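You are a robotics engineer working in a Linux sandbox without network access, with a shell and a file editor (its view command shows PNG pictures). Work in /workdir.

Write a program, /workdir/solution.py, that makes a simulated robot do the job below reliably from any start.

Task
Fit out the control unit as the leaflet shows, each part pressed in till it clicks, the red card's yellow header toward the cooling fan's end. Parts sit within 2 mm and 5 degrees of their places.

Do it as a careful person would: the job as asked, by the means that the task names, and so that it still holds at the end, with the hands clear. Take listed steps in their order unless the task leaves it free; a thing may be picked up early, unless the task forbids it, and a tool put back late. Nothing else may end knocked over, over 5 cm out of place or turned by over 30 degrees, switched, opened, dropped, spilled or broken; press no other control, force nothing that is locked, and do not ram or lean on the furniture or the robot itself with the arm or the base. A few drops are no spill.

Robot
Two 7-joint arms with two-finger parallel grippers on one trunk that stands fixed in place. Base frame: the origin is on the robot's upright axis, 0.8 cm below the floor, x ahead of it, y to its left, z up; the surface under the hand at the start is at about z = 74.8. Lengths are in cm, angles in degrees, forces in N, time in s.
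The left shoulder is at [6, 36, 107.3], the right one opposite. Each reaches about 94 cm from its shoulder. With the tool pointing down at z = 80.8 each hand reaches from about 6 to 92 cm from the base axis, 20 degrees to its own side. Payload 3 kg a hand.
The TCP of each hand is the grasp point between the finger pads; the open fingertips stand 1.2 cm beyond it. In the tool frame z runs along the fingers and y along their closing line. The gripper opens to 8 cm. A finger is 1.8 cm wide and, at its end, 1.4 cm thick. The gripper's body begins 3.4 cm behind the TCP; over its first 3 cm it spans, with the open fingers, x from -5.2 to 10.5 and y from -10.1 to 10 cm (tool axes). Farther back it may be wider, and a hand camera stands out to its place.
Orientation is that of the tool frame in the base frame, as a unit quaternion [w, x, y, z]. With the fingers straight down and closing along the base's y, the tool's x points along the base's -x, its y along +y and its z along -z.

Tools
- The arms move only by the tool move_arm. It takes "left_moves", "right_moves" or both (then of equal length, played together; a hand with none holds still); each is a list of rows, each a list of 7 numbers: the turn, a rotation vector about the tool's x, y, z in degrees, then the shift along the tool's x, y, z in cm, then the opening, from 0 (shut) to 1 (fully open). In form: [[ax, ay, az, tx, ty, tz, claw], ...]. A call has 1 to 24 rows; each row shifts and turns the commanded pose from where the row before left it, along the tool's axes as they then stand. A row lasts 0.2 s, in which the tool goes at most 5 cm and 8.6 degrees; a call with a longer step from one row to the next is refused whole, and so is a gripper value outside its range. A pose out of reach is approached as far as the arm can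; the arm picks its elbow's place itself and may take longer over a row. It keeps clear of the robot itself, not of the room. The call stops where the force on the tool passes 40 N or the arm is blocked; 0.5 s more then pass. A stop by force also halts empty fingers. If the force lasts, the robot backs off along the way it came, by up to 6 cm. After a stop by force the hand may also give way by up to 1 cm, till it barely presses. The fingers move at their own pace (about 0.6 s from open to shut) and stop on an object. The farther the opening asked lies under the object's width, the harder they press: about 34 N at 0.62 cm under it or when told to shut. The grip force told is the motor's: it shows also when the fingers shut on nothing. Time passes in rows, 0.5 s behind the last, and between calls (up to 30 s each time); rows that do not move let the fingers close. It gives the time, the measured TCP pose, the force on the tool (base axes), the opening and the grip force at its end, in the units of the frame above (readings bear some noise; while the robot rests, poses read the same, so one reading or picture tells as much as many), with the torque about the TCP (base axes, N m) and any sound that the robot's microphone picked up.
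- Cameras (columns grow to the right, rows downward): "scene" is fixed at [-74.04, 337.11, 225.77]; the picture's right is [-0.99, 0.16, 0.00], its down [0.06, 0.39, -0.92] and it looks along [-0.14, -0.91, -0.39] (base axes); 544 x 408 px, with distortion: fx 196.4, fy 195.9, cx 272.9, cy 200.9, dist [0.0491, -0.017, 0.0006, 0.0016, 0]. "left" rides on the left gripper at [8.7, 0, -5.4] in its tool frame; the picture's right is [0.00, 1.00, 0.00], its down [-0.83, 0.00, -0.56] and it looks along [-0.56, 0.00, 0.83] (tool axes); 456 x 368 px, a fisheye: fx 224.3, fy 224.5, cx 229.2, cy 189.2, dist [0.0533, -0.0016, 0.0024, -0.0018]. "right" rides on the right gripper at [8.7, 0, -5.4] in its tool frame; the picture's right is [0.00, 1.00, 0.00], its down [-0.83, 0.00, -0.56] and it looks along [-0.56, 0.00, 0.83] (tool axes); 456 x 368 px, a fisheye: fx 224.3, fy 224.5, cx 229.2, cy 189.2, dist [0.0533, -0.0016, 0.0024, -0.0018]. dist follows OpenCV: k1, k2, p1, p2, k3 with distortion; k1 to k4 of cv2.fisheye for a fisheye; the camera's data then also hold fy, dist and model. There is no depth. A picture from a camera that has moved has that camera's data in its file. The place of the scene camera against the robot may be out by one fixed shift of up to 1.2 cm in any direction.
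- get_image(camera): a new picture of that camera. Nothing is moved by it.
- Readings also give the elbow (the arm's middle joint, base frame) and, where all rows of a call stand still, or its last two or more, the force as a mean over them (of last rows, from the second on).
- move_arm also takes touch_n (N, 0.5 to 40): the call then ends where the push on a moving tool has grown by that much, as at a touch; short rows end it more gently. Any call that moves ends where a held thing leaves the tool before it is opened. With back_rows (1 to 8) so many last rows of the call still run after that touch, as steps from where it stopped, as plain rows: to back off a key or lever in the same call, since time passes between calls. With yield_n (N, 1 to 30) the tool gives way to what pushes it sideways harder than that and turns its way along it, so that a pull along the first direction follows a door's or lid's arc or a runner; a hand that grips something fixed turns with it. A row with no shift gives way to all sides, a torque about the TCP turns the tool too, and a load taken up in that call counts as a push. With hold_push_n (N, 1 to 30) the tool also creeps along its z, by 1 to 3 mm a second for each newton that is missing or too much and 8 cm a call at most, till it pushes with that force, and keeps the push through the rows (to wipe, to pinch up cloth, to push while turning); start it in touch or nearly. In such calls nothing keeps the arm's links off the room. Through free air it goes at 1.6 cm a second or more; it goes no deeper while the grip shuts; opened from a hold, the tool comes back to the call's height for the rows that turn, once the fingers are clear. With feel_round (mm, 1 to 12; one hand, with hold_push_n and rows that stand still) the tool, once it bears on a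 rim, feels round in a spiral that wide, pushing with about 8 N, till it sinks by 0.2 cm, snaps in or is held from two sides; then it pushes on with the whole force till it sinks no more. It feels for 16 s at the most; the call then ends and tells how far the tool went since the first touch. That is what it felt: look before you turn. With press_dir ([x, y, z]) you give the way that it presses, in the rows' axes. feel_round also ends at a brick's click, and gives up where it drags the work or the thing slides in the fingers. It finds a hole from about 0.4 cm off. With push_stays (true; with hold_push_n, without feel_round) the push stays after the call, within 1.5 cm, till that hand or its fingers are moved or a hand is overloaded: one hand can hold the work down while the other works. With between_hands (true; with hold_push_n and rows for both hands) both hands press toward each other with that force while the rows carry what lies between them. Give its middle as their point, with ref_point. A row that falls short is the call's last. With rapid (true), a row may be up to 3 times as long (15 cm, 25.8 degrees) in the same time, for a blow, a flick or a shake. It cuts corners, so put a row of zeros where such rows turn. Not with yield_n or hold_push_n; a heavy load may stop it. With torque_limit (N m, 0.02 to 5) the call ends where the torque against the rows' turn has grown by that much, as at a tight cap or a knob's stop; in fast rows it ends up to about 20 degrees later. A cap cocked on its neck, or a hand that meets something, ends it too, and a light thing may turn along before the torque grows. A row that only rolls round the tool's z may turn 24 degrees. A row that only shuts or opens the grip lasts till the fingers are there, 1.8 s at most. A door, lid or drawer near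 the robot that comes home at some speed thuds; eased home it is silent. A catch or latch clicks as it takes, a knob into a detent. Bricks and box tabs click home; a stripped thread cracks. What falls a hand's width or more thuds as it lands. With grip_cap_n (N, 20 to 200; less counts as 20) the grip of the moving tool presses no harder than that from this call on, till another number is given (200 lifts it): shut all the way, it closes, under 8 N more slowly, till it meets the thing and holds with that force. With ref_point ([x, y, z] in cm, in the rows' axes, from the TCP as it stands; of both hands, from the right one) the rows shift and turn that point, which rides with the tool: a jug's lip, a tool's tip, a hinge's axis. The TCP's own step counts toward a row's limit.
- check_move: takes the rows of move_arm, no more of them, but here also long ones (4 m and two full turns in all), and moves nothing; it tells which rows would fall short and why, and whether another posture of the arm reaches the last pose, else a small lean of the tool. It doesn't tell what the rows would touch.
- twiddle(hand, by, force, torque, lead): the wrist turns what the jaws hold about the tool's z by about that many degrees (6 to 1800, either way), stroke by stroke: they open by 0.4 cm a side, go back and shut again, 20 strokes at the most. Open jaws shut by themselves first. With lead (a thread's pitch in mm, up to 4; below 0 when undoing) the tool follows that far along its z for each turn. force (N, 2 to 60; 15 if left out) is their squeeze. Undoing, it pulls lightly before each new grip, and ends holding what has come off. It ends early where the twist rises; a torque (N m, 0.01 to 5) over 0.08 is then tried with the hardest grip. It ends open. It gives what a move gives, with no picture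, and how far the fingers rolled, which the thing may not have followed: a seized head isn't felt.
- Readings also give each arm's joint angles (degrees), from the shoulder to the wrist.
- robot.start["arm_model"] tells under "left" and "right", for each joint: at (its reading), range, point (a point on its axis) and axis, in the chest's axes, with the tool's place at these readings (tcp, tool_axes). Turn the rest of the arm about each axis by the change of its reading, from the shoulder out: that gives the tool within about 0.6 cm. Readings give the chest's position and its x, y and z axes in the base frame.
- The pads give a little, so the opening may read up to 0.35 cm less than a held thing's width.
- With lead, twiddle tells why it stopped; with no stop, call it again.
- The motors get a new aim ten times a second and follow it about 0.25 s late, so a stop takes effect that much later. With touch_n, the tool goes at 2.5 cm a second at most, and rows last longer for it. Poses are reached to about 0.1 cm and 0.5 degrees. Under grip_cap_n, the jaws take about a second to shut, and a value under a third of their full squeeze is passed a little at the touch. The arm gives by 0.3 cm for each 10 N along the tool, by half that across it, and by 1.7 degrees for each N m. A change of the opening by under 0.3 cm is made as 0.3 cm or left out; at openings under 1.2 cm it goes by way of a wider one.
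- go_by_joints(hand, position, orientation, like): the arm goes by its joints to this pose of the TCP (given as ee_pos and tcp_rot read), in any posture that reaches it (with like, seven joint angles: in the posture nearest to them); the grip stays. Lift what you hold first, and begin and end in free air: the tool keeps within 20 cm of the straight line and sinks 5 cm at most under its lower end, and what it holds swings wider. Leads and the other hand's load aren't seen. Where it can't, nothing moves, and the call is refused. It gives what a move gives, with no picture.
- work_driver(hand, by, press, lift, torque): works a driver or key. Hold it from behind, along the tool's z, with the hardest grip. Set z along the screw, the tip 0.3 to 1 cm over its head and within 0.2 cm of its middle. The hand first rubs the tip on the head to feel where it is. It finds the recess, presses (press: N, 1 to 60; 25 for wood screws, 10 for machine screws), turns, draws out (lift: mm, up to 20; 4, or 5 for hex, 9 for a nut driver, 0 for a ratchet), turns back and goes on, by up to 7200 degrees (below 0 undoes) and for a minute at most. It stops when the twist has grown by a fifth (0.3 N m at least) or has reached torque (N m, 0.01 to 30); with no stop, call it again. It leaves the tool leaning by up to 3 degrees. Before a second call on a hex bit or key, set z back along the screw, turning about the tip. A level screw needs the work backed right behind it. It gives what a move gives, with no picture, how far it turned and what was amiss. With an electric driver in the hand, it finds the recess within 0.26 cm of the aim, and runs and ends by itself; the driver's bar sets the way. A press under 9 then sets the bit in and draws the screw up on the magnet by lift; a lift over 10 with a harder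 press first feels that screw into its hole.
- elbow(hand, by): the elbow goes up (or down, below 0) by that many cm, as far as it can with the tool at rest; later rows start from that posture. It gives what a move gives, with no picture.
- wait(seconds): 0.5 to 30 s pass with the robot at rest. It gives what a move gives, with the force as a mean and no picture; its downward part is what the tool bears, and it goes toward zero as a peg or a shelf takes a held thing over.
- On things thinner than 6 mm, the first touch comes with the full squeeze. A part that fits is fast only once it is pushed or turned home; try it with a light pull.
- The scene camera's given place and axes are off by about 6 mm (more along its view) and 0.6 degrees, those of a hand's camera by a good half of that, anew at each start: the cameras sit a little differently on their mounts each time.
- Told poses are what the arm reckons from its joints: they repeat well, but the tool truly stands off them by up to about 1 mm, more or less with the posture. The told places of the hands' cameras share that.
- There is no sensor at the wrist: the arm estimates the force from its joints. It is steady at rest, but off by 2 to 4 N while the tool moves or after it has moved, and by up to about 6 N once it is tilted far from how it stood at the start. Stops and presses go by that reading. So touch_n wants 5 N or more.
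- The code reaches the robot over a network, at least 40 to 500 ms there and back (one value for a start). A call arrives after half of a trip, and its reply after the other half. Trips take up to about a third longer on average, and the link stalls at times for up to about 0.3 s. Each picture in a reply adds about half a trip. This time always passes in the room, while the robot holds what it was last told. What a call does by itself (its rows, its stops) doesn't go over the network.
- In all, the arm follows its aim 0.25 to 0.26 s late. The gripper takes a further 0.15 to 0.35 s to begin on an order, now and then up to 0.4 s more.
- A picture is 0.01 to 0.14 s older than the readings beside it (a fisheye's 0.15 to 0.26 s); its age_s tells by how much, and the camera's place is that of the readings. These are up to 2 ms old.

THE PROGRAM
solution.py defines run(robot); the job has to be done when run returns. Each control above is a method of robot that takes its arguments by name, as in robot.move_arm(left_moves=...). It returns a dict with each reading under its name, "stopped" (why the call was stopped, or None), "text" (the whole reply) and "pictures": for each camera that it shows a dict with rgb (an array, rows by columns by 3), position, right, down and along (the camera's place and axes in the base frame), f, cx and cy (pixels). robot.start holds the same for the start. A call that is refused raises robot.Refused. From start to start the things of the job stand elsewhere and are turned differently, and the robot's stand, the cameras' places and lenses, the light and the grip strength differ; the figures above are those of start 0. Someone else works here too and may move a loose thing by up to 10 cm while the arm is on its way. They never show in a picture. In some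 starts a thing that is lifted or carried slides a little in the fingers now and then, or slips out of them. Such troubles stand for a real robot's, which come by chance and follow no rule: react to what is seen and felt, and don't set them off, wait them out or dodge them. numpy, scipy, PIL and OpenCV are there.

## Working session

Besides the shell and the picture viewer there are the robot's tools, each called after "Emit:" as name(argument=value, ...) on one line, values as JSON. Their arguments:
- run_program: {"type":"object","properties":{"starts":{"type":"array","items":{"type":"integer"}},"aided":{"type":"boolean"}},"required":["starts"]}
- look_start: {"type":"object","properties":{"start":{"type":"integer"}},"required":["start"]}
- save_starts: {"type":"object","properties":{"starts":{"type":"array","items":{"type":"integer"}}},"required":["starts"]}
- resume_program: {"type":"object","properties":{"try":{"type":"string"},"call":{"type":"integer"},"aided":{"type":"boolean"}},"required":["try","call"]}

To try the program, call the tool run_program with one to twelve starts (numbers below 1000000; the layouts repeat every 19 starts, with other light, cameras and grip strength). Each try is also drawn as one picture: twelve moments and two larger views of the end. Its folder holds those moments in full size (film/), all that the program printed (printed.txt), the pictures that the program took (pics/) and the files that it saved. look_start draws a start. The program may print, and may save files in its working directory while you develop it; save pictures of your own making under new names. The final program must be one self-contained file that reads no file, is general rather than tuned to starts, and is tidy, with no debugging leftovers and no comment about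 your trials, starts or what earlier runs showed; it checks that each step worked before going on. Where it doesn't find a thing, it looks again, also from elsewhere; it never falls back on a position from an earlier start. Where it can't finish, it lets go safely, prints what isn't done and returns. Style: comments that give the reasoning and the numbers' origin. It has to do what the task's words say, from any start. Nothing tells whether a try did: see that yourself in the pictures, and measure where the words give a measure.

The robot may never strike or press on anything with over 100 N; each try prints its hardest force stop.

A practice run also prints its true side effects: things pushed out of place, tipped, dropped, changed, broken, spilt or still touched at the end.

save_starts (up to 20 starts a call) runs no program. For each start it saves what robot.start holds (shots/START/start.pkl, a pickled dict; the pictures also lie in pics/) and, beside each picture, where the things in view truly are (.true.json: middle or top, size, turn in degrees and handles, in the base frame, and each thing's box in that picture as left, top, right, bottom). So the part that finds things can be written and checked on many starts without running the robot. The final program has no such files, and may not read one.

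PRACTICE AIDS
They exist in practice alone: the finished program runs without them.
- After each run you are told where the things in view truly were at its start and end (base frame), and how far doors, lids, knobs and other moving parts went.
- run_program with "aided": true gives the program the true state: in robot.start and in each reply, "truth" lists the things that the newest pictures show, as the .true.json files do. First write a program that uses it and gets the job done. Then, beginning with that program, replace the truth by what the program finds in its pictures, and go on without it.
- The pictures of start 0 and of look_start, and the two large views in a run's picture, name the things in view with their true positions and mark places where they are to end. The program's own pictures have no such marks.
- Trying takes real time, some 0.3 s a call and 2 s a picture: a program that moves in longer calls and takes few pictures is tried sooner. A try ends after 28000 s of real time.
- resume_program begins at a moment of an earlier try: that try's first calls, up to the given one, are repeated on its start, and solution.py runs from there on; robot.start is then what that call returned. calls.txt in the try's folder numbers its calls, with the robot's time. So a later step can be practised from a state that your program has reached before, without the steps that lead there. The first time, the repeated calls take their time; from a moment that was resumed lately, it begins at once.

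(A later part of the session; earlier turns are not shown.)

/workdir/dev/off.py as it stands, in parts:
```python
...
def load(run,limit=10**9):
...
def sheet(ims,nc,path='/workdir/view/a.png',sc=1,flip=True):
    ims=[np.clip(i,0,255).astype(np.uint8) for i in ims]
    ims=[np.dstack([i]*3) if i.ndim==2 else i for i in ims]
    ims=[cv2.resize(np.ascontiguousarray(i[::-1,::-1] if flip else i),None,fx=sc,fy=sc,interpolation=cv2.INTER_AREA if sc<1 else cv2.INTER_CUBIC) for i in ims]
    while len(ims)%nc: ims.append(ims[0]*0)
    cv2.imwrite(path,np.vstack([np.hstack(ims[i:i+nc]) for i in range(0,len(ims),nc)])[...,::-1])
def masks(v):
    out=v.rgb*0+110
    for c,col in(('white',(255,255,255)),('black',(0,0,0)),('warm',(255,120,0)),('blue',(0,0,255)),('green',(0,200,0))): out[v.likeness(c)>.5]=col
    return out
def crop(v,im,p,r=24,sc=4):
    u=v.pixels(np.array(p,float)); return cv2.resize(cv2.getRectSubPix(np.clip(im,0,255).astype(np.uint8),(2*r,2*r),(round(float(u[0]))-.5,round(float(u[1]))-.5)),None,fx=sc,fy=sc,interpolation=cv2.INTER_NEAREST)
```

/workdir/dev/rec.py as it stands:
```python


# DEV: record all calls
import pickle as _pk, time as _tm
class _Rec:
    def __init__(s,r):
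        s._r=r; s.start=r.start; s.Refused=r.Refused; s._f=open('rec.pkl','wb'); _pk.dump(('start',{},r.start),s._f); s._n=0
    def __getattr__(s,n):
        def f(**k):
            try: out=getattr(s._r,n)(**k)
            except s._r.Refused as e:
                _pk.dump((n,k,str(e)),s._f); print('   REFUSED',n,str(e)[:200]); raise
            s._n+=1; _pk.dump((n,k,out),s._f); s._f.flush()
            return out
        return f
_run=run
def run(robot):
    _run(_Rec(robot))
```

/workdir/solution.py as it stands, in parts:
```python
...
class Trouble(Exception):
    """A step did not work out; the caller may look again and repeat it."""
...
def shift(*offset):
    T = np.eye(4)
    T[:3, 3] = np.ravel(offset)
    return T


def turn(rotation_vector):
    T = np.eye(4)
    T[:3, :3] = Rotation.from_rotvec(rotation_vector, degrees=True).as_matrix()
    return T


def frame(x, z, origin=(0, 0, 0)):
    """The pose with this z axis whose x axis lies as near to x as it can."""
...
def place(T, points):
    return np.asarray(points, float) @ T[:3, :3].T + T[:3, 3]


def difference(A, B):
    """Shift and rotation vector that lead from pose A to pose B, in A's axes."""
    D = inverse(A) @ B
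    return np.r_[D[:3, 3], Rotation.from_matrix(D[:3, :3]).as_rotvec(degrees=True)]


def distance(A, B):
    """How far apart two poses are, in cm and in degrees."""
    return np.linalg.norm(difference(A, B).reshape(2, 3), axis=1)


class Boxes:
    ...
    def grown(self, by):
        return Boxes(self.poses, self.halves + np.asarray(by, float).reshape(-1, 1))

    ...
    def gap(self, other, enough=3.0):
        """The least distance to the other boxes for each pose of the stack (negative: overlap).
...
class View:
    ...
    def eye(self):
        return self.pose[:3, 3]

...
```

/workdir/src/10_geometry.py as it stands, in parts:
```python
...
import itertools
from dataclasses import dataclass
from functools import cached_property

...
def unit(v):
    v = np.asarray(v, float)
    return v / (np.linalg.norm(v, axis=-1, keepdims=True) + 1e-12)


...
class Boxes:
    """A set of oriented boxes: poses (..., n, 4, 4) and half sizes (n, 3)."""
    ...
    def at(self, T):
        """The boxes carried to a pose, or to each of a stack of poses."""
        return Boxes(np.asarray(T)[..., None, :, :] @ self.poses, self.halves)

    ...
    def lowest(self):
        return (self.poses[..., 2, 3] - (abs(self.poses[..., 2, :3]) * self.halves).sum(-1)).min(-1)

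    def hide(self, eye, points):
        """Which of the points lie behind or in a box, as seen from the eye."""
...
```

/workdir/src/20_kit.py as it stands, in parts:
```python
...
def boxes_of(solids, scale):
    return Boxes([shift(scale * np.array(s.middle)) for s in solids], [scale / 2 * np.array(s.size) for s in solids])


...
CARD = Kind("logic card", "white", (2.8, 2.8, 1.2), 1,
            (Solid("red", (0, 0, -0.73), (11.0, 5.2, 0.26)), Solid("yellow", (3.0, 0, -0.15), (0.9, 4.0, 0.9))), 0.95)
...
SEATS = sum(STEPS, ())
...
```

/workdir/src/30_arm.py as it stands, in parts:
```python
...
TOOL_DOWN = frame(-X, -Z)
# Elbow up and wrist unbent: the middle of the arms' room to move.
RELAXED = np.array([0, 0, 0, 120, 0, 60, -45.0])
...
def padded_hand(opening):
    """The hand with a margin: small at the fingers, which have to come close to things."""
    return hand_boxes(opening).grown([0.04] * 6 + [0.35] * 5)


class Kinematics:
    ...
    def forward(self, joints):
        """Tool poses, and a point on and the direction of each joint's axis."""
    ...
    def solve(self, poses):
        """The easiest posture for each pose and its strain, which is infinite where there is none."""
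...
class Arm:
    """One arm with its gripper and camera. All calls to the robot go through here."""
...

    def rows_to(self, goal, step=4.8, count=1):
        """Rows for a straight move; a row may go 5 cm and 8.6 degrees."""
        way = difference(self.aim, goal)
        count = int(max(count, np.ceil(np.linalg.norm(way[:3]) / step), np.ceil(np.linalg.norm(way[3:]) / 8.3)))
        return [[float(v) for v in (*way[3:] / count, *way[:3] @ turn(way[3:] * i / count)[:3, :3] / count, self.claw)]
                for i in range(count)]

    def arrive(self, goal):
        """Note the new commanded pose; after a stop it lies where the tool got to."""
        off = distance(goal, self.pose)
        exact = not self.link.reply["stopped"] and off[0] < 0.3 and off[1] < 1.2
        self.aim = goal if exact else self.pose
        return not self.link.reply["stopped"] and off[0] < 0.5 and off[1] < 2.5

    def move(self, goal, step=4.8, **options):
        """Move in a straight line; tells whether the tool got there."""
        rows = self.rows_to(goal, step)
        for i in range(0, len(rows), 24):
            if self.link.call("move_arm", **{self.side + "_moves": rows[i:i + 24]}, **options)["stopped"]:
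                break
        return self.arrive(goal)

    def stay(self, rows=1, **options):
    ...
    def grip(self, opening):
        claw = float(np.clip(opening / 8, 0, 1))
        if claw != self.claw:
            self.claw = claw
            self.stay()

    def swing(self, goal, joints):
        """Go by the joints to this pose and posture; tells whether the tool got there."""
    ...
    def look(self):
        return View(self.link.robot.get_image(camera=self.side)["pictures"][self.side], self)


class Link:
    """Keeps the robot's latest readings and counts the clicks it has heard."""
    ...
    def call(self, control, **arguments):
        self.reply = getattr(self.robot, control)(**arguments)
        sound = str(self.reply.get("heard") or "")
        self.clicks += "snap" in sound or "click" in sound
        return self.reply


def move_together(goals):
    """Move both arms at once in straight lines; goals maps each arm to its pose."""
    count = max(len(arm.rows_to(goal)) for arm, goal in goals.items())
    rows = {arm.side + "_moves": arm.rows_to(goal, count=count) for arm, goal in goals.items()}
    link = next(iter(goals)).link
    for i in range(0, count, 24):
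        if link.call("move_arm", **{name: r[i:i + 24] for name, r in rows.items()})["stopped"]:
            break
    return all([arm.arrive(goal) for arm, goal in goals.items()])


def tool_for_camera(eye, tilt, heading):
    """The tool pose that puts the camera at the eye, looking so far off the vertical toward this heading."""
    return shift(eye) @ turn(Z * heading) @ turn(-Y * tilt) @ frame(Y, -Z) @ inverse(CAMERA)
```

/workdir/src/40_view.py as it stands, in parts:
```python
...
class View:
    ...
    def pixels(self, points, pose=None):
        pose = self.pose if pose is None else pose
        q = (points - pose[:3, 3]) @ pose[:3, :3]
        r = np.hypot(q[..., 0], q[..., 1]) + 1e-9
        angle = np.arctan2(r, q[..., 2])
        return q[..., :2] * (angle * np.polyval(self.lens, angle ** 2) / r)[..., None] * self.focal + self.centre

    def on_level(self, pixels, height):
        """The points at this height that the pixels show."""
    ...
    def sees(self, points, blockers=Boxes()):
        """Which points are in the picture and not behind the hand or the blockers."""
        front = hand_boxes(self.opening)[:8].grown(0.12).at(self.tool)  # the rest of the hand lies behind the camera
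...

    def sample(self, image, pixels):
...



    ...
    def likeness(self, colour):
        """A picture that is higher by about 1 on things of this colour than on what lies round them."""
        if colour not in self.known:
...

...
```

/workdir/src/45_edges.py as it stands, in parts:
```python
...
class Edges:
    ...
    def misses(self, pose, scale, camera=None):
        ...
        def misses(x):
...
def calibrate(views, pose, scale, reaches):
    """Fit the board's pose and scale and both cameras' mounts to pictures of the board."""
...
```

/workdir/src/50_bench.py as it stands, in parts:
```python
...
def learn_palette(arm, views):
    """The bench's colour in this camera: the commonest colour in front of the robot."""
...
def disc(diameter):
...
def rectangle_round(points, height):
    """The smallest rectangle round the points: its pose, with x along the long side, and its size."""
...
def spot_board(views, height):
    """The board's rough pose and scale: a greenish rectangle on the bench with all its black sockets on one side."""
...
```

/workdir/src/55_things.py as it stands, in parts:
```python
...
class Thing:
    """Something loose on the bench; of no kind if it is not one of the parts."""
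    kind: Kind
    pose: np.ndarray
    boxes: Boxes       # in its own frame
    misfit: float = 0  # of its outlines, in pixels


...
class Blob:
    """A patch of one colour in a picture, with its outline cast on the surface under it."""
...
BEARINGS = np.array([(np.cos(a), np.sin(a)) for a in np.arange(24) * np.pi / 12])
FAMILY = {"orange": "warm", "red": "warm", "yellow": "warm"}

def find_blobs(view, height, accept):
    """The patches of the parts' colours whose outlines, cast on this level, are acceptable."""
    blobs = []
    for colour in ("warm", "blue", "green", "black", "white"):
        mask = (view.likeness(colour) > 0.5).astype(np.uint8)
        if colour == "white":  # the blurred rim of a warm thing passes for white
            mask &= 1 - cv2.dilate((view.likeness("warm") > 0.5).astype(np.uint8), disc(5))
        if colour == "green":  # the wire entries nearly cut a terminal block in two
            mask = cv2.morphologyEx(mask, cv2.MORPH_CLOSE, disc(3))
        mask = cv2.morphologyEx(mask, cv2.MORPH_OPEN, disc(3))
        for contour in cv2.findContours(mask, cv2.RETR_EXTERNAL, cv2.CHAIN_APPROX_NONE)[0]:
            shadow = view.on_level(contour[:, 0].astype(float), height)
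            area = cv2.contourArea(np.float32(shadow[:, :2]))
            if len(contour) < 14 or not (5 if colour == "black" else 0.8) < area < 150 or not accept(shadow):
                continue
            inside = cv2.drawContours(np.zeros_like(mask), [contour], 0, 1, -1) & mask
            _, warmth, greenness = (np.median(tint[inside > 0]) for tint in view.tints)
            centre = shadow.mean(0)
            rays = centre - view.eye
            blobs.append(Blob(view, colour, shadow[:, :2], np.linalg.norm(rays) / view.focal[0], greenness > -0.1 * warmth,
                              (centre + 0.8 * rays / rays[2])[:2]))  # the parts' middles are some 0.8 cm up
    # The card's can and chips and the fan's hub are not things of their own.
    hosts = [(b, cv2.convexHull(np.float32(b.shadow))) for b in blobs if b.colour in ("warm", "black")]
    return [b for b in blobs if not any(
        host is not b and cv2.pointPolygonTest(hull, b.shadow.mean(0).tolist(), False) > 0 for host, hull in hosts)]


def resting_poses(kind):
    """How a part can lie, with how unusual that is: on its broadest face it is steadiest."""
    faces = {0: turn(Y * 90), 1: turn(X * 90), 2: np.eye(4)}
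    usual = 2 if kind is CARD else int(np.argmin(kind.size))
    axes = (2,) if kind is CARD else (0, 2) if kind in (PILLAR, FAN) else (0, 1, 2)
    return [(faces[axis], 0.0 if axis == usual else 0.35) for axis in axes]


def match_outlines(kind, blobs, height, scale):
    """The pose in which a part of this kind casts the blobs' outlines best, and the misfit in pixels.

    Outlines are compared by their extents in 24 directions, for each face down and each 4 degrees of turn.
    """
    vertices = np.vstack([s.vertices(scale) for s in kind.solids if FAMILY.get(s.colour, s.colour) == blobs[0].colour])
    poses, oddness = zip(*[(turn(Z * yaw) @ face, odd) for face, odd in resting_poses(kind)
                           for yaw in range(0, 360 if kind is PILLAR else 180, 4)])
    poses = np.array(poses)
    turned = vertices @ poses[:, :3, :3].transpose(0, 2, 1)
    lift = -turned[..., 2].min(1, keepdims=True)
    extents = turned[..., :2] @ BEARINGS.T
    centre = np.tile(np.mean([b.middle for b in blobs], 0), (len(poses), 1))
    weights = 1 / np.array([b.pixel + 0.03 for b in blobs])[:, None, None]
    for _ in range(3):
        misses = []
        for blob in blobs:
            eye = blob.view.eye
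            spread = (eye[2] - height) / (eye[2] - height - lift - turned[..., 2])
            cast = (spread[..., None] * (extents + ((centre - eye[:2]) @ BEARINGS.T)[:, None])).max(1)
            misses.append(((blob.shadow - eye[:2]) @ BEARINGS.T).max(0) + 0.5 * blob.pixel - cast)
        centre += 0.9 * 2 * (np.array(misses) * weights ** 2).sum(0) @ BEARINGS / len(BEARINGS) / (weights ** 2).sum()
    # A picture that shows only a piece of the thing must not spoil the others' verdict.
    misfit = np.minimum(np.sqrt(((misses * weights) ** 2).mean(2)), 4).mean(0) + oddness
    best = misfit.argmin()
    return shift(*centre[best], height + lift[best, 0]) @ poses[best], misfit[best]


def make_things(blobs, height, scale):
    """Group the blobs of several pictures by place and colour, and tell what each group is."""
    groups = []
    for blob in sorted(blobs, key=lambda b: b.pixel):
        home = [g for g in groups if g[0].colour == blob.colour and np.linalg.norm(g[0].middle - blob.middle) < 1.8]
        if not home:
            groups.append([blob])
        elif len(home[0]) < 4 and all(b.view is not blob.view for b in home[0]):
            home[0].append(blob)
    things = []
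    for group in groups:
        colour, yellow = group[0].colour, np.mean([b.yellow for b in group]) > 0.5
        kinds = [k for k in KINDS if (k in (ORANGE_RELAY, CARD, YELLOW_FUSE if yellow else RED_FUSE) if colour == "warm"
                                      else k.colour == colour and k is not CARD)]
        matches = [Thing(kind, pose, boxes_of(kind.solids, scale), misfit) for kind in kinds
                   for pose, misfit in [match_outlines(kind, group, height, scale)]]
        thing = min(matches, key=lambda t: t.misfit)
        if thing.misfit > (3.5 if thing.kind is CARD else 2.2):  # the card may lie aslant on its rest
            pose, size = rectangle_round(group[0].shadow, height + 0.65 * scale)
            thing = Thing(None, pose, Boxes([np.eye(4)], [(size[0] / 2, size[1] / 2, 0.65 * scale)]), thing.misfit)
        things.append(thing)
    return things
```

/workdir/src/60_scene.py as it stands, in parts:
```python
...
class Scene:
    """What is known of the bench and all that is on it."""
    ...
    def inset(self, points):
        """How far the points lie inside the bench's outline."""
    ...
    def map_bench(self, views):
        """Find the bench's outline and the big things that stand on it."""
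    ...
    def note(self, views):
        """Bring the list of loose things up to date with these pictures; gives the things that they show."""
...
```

View /workdir/view/a.png

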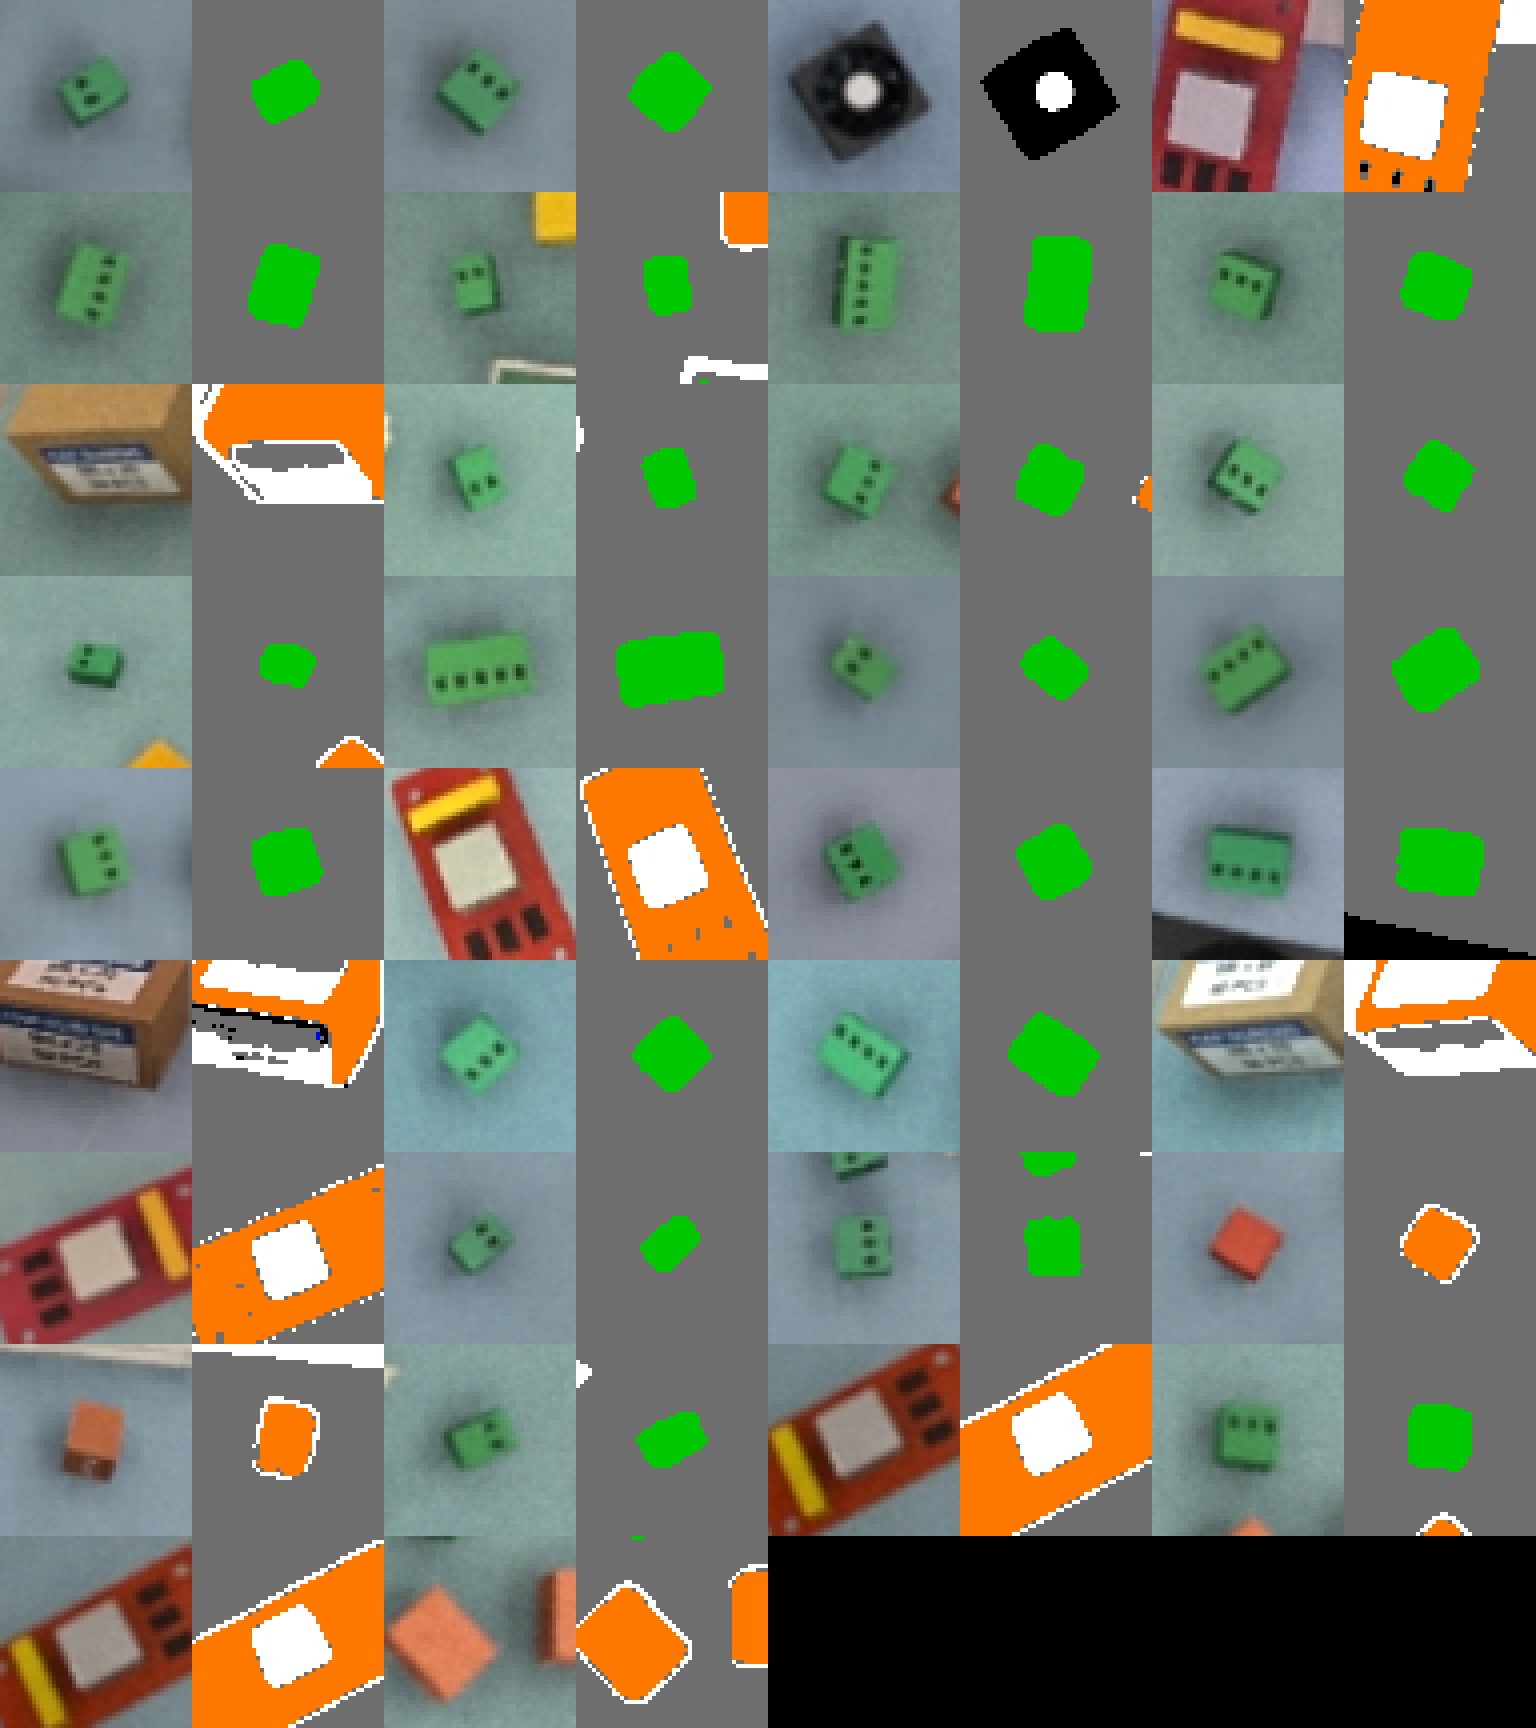

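```bash
cd /workdir; python3 - <<'E'
p='/workdir/src/55_things.py'
s=open(p).read()
a=s.index('def find_blobs'); b=s.index('def resting_poses')
s=s[:a]+'''def find_blobs(view, height):
    """The patches of the parts' colours in a picture, with their outlines cast on this level."""
    blobs = []
    for colour in ("warm", "blue", "green", "black", "white"):
        mask = (view.likeness(colour) > 0.45).astype(np.uint8)
        if colour == "white":  # the blurred rim of a warm thing passes for white
            mask &= 1 - cv2.dilate((view.likeness("warm") > 0.45).astype(np.uint8), disc(5))
        if colour == "green":  # the wire entries nearly cut a terminal block in two
            mask = cv2.morphologyEx(mask, cv2.MORPH_CLOSE, disc(3))
        mask = cv2.morphologyEx(mask, cv2.MORPH_OPEN, disc(3))
        for contour in cv2.findContours(mask, cv2.RETR_EXTERNAL, cv2.CHAIN_APPROX_NONE)[0]:
            shadow = view.on_level(contour[:, 0].astype(float), height)
            area = cv2.contourArea(np.float32(shadow[:, :2]))
            if len(contour) >= 14 and (5 if colour == "black" else 0.8) < area < 150:
                inside = cv2.drawContours(np.zeros_like(mask), [contour], 0, 1, -1) & mask
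                _, warmth, greenness = (np.median(tint[inside > 0]) for tint in view.tints)
                ray = shadow.mean(0) - view.eye
                middle = shadow.mean(0) + 0.8 * ray / ray[2]  # the parts' middles are some 0.8 cm up
                blobs.append(Blob(view, colour, shadow, np.linalg.norm(ray) / view.focal[0], greenness > -0.1 * warmth, middle[:2]))
    # The card's can and chips and the fan's hub are not things of their own.
    hosts = [(b, cv2.convexHull(np.float32(b.shadow[:, :2]))) for b in blobs if b.colour in ("warm", "black")]
    return [b for b in blobs if not any(
        host is not b and cv2.pointPolygonTest(hull, b.shadow.mean(0)[:2].tolist(), False) > 0 for host, hull in hosts)]


'''+s[b:]
s=s.replace('''    vertices = np.vstack([s.vertices(scale) for s in kind.solids if FAMILY.get(s.colour, s.colour) == blobs[0].colour])
''','''    rounding = 2.5 * blobs[0].pixel  # blur takes off the corners
    solids = [s for s in kind.solids if FAMILY.get(s.colour, s.colour) == blobs[0].colour]
    vertices = np.vstack([replace(s, size=np.maximum(np.array(s.size) - 2 * rounding / scale, 0)).vertices(scale) for s in solids])
''')
s=s.replace('''    lift = -turned[..., 2].min(1, keepdims=True)
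''','''    lift = -boxes_of(kind.solids, scale).at(poses).lowest()[:, None]
''')
s=s.replace('''            misses.append(((blob.shadow - eye[:2]) @ BEARINGS.T).max(0) + 0.5 * blob.pixel - cast)
''','''            miss = ((blob.shadow - eye)[:, :2] @ BEARINGS.T).max(0) + 0.5 * blob.pixel - cast - rounding * spread.mean()
            misses.append(miss - np.clip(miss.mean(1, keepdims=True), -0.4 * blob.pixel, 0.4 * blob.pixel))
''')
a=s.index("        matches = [Thing(");
s=s[:a]+'''        matches = {kind: match_outlines(kind, group, height, scale) for kind in kinds}
        misfits = {kind: misfit for kind, (_, misfit) in matches.items()}
        kind = min(kinds, key=misfits.get)
        if misfits[kind] < (3.5 if kind is CARD else 2.2):  # the card may lie aslant on its rest
            things.append(Thing(kind, matches[kind][0], boxes_of(kind.solids, scale), misfits))
        else:  # the card's rest, which is 1.2 cm high, or things that touch
            pose, size = rectangle_round(group[0].shadow[:, :2], height + 0.6 * scale)
            things.append(Thing(None, pose, Boxes([np.eye(4)], [(size[0] / 2, size[1] / 2, 0.6 * scale)]), misfits))
    return things
'''
s=s.replace('''    boxes: Boxes       # in its own frame
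    misfit: float = 0  # of its outlines, in pixels
''','''    boxes: Boxes   # in its own frame
    misfits: dict  # for each kind that it might be, how badly its outlines fit, in pixels
''')
open(p,'w').write(s)
p='/workdir/src/10_geometry.py'
s=open(p).read()
s=s.replace("import dataclass\n","import dataclass, replace\n")
open(p,'w').write(s)
p='/workdir/src/60_scene.py'
s=open(p).read()
a=s.index("        blobs = []\n")
s=s[:a]+'''
        def whole(blob):
            view, centre = blob.view, blob.shadow.mean(0)
            return (np.linalg.norm(centre[:2] - view.eye[:2]) < 1.25 * (view.eye[2] - self.height) and self.inset([centre])[0] > 0.5
                    and view.sees(blob.shadow + 2.5 * blob.pixel * unit(blob.shadow - centre)).all()
                    and not blockers.hide(view.eye, blob.shadow).any())

        def absent(thing):
            centre = thing.pose[None, :3, 3]
            return any(v.sees(centre, blockers)[0] and v.sample(v.likeness("bench"), v.pixels(centre))[0] > 0.7 for v in views
                       if np.linalg.norm(centre[0, :2] - v.eye[:2]) < 1.25 * (v.eye[2] - self.height))

        blobs = [blob for view in views for blob in find_blobs(view, self.height) if whole(blob)]
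        seen = [t for t in make_things(blobs, self.height, self.scale) if not (t.kind and absent(t))]
        self.things = seen + [old for old in self.things if not absent(old) and all(
            np.linalg.norm(t.pose[:2, 3] - old.pose[:2, 3]) > 1.5 for t in seen)]
        return seen
'''
open(p,'w').write(s)
E
cat > dev/t.py <<'E'
exec(open('/workdir/dev/off.py').read())
ims=[]
import collections
for s in range(12):
    link,arms,views,truth=load(f'009_start{s}')
    for a in arms.values(): learn_palette(a,views)
    sc=Scene()
    pose,k=spot_board(views,BENCH_GUESS+1.5)
    near=[v for v in views if np.linalg.norm(v.eye[:2]-pose[:2,3])<42]
    sc.board,sc.scale,ag=calibrate(near,pose,k,(6,5,4,3,2,2))
    t0=time.time(); sc.map_bench(views); t1=time.time(); sc.note(views)
    need=collections.Counter(x.kind.name for x in SEATS); got=collections.Counter(t.kind.name for t in sc.things if t.kind)
    print(s,'missing',dict(need-got),'extra',dict(got-need),'unknown',[(t.pose[:2,3].round(),(2*t.boxes.halves[0,:2]).round(1)) for t in sc.things if not t.kind])
    print('   ',sorted([(round(float(t.misfits[t.kind]),1),t.kind.name) for t in sc.things if t.kind])[-5:])
    for t in truth[1:]:
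        d=min(np.linalg.norm(x.pose[:2,3]-t['centre'][:2]) for x in sc.things if x.kind)
        if d>1 and 'rest' not in t['name'] and 'leaf' not in t['name']:
            print('   not found',t['name'],t['centre'])
            for v in [v for v in views if v.sees(np.array([t['centre']]))[0]][:4]: ims+=[crop(v,v.rgb,t['centre']),crop(v,masks(v),t['centre'])]
sheet(ims,8)
E
python3 dev/t.py
```

```text
0 missing {} extra {} unknown [(array([ 56., -17.]), array([7.8, 6. ]))]
    [(0.6, 'blue fuse'), (0.6, 'blue relay'), (0.6, 'orange relay'), (0.6, 'red fuse'), (0.7, 'orange relay')]
1 missing {} extra {'blue fuse': 1} unknown [(array([ 58., -39.]), array([5.9, 3.5])), (array([56.,  0.]), array([9.8, 3.4]))]
    [(0.7, 'orange relay'), (0.8, 'cooling fan'), (0.8, 'orange relay'), (1.8, 'logic card'), (1.9, 'blue fuse')]
2 missing {'board pillar': 1, '2-way terminal block': 1} extra {'4-way terminal block': 1, 'encoder module': 1} unknown [(array([ 62., -16.]), array([7.7, 5.6]))]
    [(0.8, 'red fuse'), (0.9, 'yellow fuse'), (1.5, 'encoder module'), (1.7, 'logic card'), (2.2, 'encoder module')]
3 missing {} extra {} unknown [(array([ 58., -17.]), array([8.4, 6.6]))]
    [(0.6, 'blue relay'), (0.6, 'red fuse'), (0.7, 'board pillar'), (0.9, 'encoder module'), (1.0, 'cooling fan')]
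   not found board pillar [76.5, -1.9, 73.8]
4 missing {'2-way terminal block': 1} extra {'4-way terminal block': 1} unknown [(array([ 67., -16.]), array([6.7, 4. ])), (array([67., -8.]), array([9.6, 1. ]))]
    [(0.7, 'orange relay'), (0.8, '4-way terminal block'), (0.8, 'orange relay'), (0.9, 'encoder module'), (2.1, 'logic card')]
5 missing {'2-way terminal block': 1} extra {'3-way terminal block': 1} unknown [(array([ 42., -18.]), array([7.8, 6. ]))]
    [(0.8, 'blue fuse'), (0.8, 'blue relay'), (0.8, 'encoder module'), (0.9, 'red fuse'), (1.0, 'orange relay')]
6 missing {} extra {} unknown [(array([ 48., -26.]), array([8.3, 6.4]))]
    [(0.5, 'logic card'), (0.6, 'board pillar'), (0.6, 'red fuse'), (0.7, 'yellow fuse'), (0.8, 'encoder module')]
7 missing {'2-way terminal block': 1, '4-way terminal block': 1} extra {'5-way terminal block': 1, '3-way terminal block': 1, 'logic card': 1} unknown [(array([ 43., -26.]), array([8.3, 6.4])), (array([103.,  50.]), array([9.4, 3. ]))]
    [(0.6, 'orange relay'), (0.7, 'board pillar'), (0.9, 'encoder module'), (1.7, 'logic card'), (2.5, 'logic card')]
8 missing {'4-way terminal block': 1} extra {'5-way terminal block': 1} unknown [(array([ 53., -12.]), array([8.5, 6.4])), (array([82., 81.]), array([13.8,  2.4]))]
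    [(0.6, 'blue relay'), (0.6, 'orange relay'), (0.6, 'yellow fuse'), (0.7, 'orange relay'), (1.0, 'encoder module')]
9 missing {'2-way terminal block': 1} extra {'3-way terminal block': 1} unknown [(array([ 48., -34.]), array([8.3, 6.1]))]
    [(0.7, 'red fuse'), (0.7, 'yellow fuse'), (0.8, 'orange relay'), (0.9, 'encoder module'), (1.0, 'orange relay')]
10 missing {} extra {'logic card': 1} unknown [(array([ 64., -14.]), array([8.5, 6.6]))]
    [(0.5, 'red fuse'), (0.6, 'board pillar'), (0.6, 'encoder module'), (0.8, 'yellow fuse'), (2.8, 'logic card')]
11 missing {} extra {'logic card': 1} unknown [(array([ 52., -27.]), array([7.5, 5.8])), (array([ 93., -53.]), array([8.6, 5.6]))]
    [(0.5, 'yellow fuse'), (0.6, 'orange relay'), (0.6, 'orange relay'), (0.8, 'encoder module'), (1.6, 'logic card')]
```

```bash
cd /workdir; cat > src/70_travel.py <<'E'
# ------------------------------------------------------- moving about the bench

class Body:
    """Both arms, moved about the scene without touching it or each other."""

    def __init__(self, robot, scene):
        self.link, self.scene = Link(robot), scene
        self.arms = Arm(self.link, "left"), Arm(self.link, "right")

    def other(self, arm):
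        return self.arms[arm is self.arms[0]]

    def nearest_first(self, point):
        return sorted(self.arms, key=lambda arm: -arm.sign * point[1])

    def clearance(self, boxes, poses, obstacles):
        """How far these boxes stay from the obstacles and the bench's top at each of the poses."""
        boxes = boxes.at(poses)
        return np.minimum(boxes.gap(obstacles), boxes.lowest() - self.scene.height)

    def way(self, arm, goal, joints, level):
        """Poses along a straight line, no lower than the level, that turn as the joints would turn the tool.

        Turning the short way round could run the wrist into its stop.
        """
        def turning(count):
            return arm.kinematics.forward(np.linspace(arm.joints, joints, count))[0]

        rough = turning(13)
        angle = 12 * max(distance(a, b)[1] for a, b in zip(rough, rough[1:]))
        count = 2 + int(max(angle / 8, distance(arm.aim, goal)[0] / 4.6))
        poses = turning(count)
        poses[:, :3, 3] = np.linspace(arm.aim[:3, 3], goal[:3, 3], count)
        poses[0], poses[-1] = arm.aim, goal
        poses[:, 2, 3] = np.maximum(poses[:, 2, 3], level)
        return poses

    def travel(self, arm, goal, meeting=False):
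        """Go to a pose in free air, as low as is safe. Unless they are to meet, the other hand makes room."""
        (joints,), (strain,) = arm.kinematics.solve(goal[None])
        if np.isinf(strain):
            raise Trouble(f"the {arm.side} hand cannot reach there")
        other = self.other(arm)
        if not meeting and arm.sign * (goal[1, 3] - other.aim[1, 3]) < 38 and abs(other.aim[1, 3]) < abs(PARKED[1]) - 1:
            self.park(other)
        obstacles = self.scene.obstacles() + other.boxes().grown(1.0).at(other.aim)
        boxes = arm.boxes()
        # The arm lags behind its aim and cuts corners, so it needs room where it has any.
        room = min(2.0, 0.9 * self.clearance(boxes, np.array([arm.aim, goal]), obstacles).min())
        for level in self.scene.height + np.array([0, 9, 13, 18, 24, 32]):
            poses = self.way(arm, goal, joints, level)
            if self.clearance(boxes, poses, obstacles).min() >= room:
                break
        else:
            raise Trouble(f"the {arm.side} hand finds no free way")
        if not arm.trace([poses[0], *poses, poses[-1], goal]) and self.link.reply["stopped"]:
            raise Trouble(f"the {arm.side} hand was stopped on its way")
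        # The arm picks its elbow's place itself; now and then that has to be put right.
        if abs(arm.joints - joints).max() > 20 or distance(arm.pose, goal)[0] > 0.4:
            arm.swing(goal, joints)
        if (distance(arm.pose, goal) > (0.6, 3)).any():
            raise Trouble(f"the {arm.side} hand fell short")

    def park(self, arm):
        self.travel(arm, shift(PARKED[0], arm.sign * PARKED[1], PARKED[2]) @ TOOL_DOWN, meeting=True)

    def usable(self, arm, poses, room=2.5):
        """The cost of each pose for an open hand: infinite where it has no room or is out of reach."""
        cost = np.full(len(poses), np.inf)
        free = self.clearance(padded_hand(8), poses, self.scene.obstacles()) >= room
        if free.any():
            joints, strain = arm.kinematics.solve(poses[free])
            cost[free] = strain + abs(joints - arm.joints).max(1) / 60
        return cost

    def overview(self, offset=0.0):
        """Eight pictures that cover the bench, from 38 cm above it, where the hands clear all that stands there."""
        views = []
        for arm in self.arms:
            arm.grip(8)
        for x, tilt, y in ((44, 18, 14), (44, 18, -14), (58, 25, -14), (58, 25, 14)):
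            goals = {arm: tool_for_camera((x - offset, y + offset + 28 * arm.sign, 112), tilt, 0) for arm in self.arms}
            if views:
                move_together(goals)
            else:
                for arm in self.arms:
                    self.travel(arm, goals[arm], meeting=True)
            views += [arm.look() for arm in self.arms]
        return views

    def tour_of_board(self, arm):
        """Six pictures of the board with the hand turned as differently as can be, to calibrate its camera."""
        centre = self.scene.board[:3, 3]
        poses = np.array([tool_for_camera(centre + 23 * place(turn(Z * heading) @ turn(-Y * (tilt - 10)), Z), tilt, heading)
                          for heading in range(0, 360, 20) for tilt in (4, 20, 36, 52)])
        cost = self.usable(arm, poses)
        poses, cost = poses[np.isfinite(cost)], cost[np.isfinite(cost)]
        chosen = [poses[cost.argmin()]]
        for _ in range(5):
            # A tilt tells as much as a turn about the vertical that is twice as large.
            novelty = [min(np.linalg.norm((pose - c)[:3, :3] * [[1], [1], [2]]) for c in chosen) for pose in poses]
            chosen.append(poses[np.argmax(novelty - 0.05 * cost)])
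        rolls = arm.kinematics.solve(np.array(chosen))[0][:, 6]
        views = []
        for i in np.argsort(rolls * np.sign(rolls.mean() - arm.joints[6])):
            self.travel(arm, chosen[i])
            views.append(arm.look())
        return views
E
python3 - <<'E'
p='/workdir/src/30_arm.py'
s=open(p).read()
s=s.replace('''# Elbow up and''','''PARKED = (32, 54, 104)  # where an idle hand waits: high up and off to its own side
# Elbow up and''')
s=s.replace('''    def rows_to(self, goal, step=4.8, count=1):
        """Rows for a straight move; a row may go 5 cm and 8.6 degrees."""
        way = difference(self.aim, goal)
''','''    def boxes(self):
        """The hand with what it holds, in the tool frame."""
        hand = padded_hand(max(self.opening, 8 * self.claw))
        return hand + self.load.boxes.at(self.load.pose) if self.load else hand

    def rows(self, start, goal, step=4.8, count=1):
        """Rows for a straight move; a row may go 5 cm and 8.6 degrees."""
        way = difference(start, goal)
''')
s=s.replace('''    def move(self, goal, step=4.8, **options):
        """Move in a straight line; tells whether the tool got there."""
        rows = self.rows_to(goal, step)
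        for i in range(0, len(rows), 24):
            if self.link.call("move_arm", **{self.side + "_moves": rows[i:i + 24]}, **options)["stopped"]:
                break
        return self.arrive(goal)
''','''    def trace(self, poses, step=4.8, **options):
        """Move in straight lines through these poses; tells whether the tool got to the last."""
        rows = [row for a, b in zip([self.aim, *poses], poses) for row in self.rows(a, b, step)]
        for i in range(0, len(rows), 24):
            if self.link.call("move_arm", **{self.side + "_moves": rows[i:i + 24]}, **options)["stopped"]:
                break
        return self.arrive(poses[-1])

    def move(self, goal, step=4.8, **options):
        return self.trace([goal], step, **options)
''')
s=s.replace('''    count = max(len(arm.rows_to(goal)) for arm, goal in goals.items())
    rows = {arm.side + "_moves": arm.rows_to(goal, count=count) for arm, goal in goals.items()}
''','''    count = max(len(arm.rows(arm.aim, goal)) for arm, goal in goals.items())
    rows = {arm.side + "_moves": arm.rows(arm.aim, goal, count=count) for arm, goal in goals.items()}
''')
open(p,'w').write(s)
E
cat > src/75_look.py <<'E'
# ------------------------------------------------------------- a closer look

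def viewpoints(centre):
    """Tool poses that show a point from all round, 18 cm off and 42 degrees from the vertical, and their bearings."""
    poses, bearings = [], []
    for bearing, (aside, tilt) in itertools.product(range(0, 360, 30), ((0, 34), (40, 34), (-40, 34), (0, 56), (30, 18), (-30, 18))):
        toward_eye = place(turn(Z * bearing), X)
        poses.append(tool_for_camera(centre + 12 * toward_eye + 13.5 * Z, tilt, bearing + 180 + aside))
        bearings.append(toward_eye)
    return np.array(poses), np.array(bearings)
E
cat > dev/e3.py <<'E'
def run(robot):
    import time
    scene=Scene(); body=Body(robot,scene)
    views=body.overview()
    for a in body.arms: learn_palette(a,views)
    pose,k=spot_board(views,BENCH_GUESS+1.5)
    near=[v for v in views if np.linalg.norm(v.eye[:2]-pose[:2,3])<42]
    scene.board,scene.scale,ag=calibrate(near,pose,k,(6,5,4,3))
    scene.map_bench(views); scene.note(views)
    for a in body.arms: near+=body.tour_of_board(a)
    scene.board,scene.scale,ag=calibrate(near,scene.board,scene.scale,(6,4,3,2,2))
    print('cal',ag,scene.board[:3,3],scene.scale,scene.height,body.link.reply['time'])
    scene.map_bench(views); scene.things=[]; scene.note(views)
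    for t in sorted([t for t in scene.things if t.kind and t.misfits[t.kind]<2.4],key=lambda t:t.pose[1,3]):
        arm=body.nearest_first(t.pose[:3,3])[0]
        poses,bs=viewpoints(t.pose[:3,3]); last=None
        for i in range(2):
            cost=body.usable(arm,poses)
            if last is not None: cost+=3*(bs@last)
            if not np.isfinite(cost).any(): print('no view',t.kind.name,t.pose[:3,3]); break
            j=cost.argmin(); last=bs[j]
            try: body.travel(arm,poses[j]); arm.look()
            except Trouble as e: print(e,t.kind.name)
    print('end',body.link.reply['time'])
E
cat src/*.py dev/e3.py dev/rec.py > solution.py; python3 -c "
import solution"
```

```text
(no output)
```

Emit:
run_program(starts=[1], aided=true)

```text
start 1: the program ran to its end; ended at 236 s after 122 calls; force stops 0; side effects: none; picture: runs/010_start1/film.png
truly, at the start (base frame, cm): control chassis middle [74.8, -6.0, 75.6], turned -97.0 degrees; plug-in relay middle [80.0, 26.6, 74.5], turned 36.0 degrees; plug-in relay middle [49.4, -2.1, 74.5], turned 76.0 degrees; plug-in relay middle [85.7, 14.1, 74.5], turned -137.0 degrees; cartridge fuse middle [64.9, 23.3, 74.0], turned 0.0 degrees; cartridge fuse middle [62.1, 15.3, 74.0], turned 153.0 degrees; cartridge fuse middle [60.6, 8.5, 74.0], turned -93.0 degrees; three-way terminal block middle [56.2, -2.7, 74.1], turned 148.0 degrees; five-way terminal block middle [55.9, -21.6, 74.1], turned 24.0 degrees; two-way terminal block middle [54.9, 2.3, 74.1], turned 54.0 degrees; four-way terminal block middle [57.9, -11.8, 74.1], turned 108.0 degrees; encoder module middle [43.3, -37.9, 74.1], turned -105.0 degrees; cooling fan middle [86.9, -30.1, 74.2], turned -53.0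 degrees; board pillar middle [68.4, -27.6, 74.0], turned 58.0 degrees; board pillar middle [63.5, -49.0, 74.0], turned 32.0 degrees; board pillar middle [47.4, 3.8, 74.0], turned 55.0 degrees
truly, at the end (base frame, cm): control chassis middle [74.8, -6.0, 75.6], turned -97.0 degrees; plug-in relay middle [80.0, 26.6, 74.5], turned 36.0 degrees; plug-in relay middle [49.4, -2.1, 74.5], turned 76.0 degrees; plug-in relay middle [85.7, 14.1, 74.5], turned -137.0 degrees; cartridge fuse middle [64.9, 23.3, 74.0], turned 0.0 degrees; cartridge fuse middle [62.1, 15.3, 74.0], turned 153.0 degrees; cartridge fuse middle [60.6, 8.5, 74.0], turned -93.0 degrees; three-way terminal block middle [56.2, -2.7, 74.1], turned 148.0 degrees; five-way terminal block middle [55.9, -21.6, 74.1], turned 24.0 degrees; two-way terminal block middle [54.9, 2.3, 74.1], turned 54.0 degrees; four-way terminal block middle [57.9, -11.8, 74.1], turned 108.0 degrees; encoder module middle [43.3, -37.9, 74.1], turned -105.0 degrees; cooling fan middle [86.9, -30.1, 74.2], turned -53.0 degrees; board pillar middle [63.5, -49.0, 74.0], turned 32.0 degrees; board pillar middle [47.4, 3.8, 74.0], turned 55.0 degrees; board pillar middle [44.6, -13.6, 74.0], turned 88.0 degrees
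cal 0.8471528471528471 [74.83483476 -6.049935   75.01905378] 1.0786761209736508 73.40103959706146 83.9
end 235.4
```

```bash
cd /workdir; cat runs/010_start1/calls.txt | cut -c1-150 | head -70; cat > dev/t.py <<'E'
exec(open('/workdir/dev/off.py').read())
link,arms,views,truth=load('010_start1')
print(truth[0])
sheet([v.rgb for v in views[8:32]],6,sc=.7)
E
python3 dev/t.py
```

```text
1 2.6 s move_arm
2 4.8 s move_arm
3 5.0 s get_image
4 5.4 s get_image
5 8.2 s move_arm
6 8.5 s get_image
7 8.8 s get_image
8 11.3 s move_arm
9 11.5 s get_image
10 11.9 s get_image
11 14.7 s move_arm
12 14.9 s get_image
13 15.3 s get_image
14 21.9 s move_arm
15 27.2 s move_arm
16 27.5 s get_image
17 31.1 s move_arm
18 31.4 s get_image
19 34.7 s move_arm
20 34.9 s get_image
21 37.8 s move_arm
22 38.0 s get_image
23 42.1 s move_arm
24 42.3 s get_image
25 46.0 s move_arm
26 47.6 s go_by_joints
27 47.9 s get_image
28 53.6 s move_arm
29 55.6 s move_arm
30 60.3 s move_arm
31 60.5 s get_image
32 63.6 s move_arm
33 63.8 s get_image
34 67.9 s move_arm
35 69.6 s go_by_joints
36 69.9 s get_image
37 74.3 s move_arm
38 75.9 s go_by_joints
39 76.1 s get_image
40 80.0 s move_arm
41 80.2 s get_image
42 83.9 s move_arm
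43 84.1 s get_image
44 90.1 s move_arm
45 90.3 s get_image
46 95.0 s move_arm
47 95.3 s get_image
48 97.4 s move_arm
49 97.7 s get_image
50 102.2 s move_arm
51 103.8 s go_by_joints
52 104.0 s get_image
53 106.0 s move_arm
54 106.2 s get_image
55 112.0 s move_arm
56 113.5 s move_arm
57 113.8 s get_image
58 116.3 s move_arm
59 116.5 s get_image
60 122.2 s move_arm
61 123.9 s move_arm
62 124.2 s get_image
63 126.5 s move_arm
64 126.8 s get_image
65 130.5 s move_arm
66 130.7 s get_image
67 133.7 s move_arm
68 133.9 s get_image
69 138.8 s move_arm
70 139.1 s get_image
{'name': 'control chassis', 'centre': [74.8, -6.0, 75.6], 'size': [32.4, 20.5, 4.4], 'yaw': -97.0, 'tilt': 0, 'foot_top_z': [73.3, 77.8]}
```

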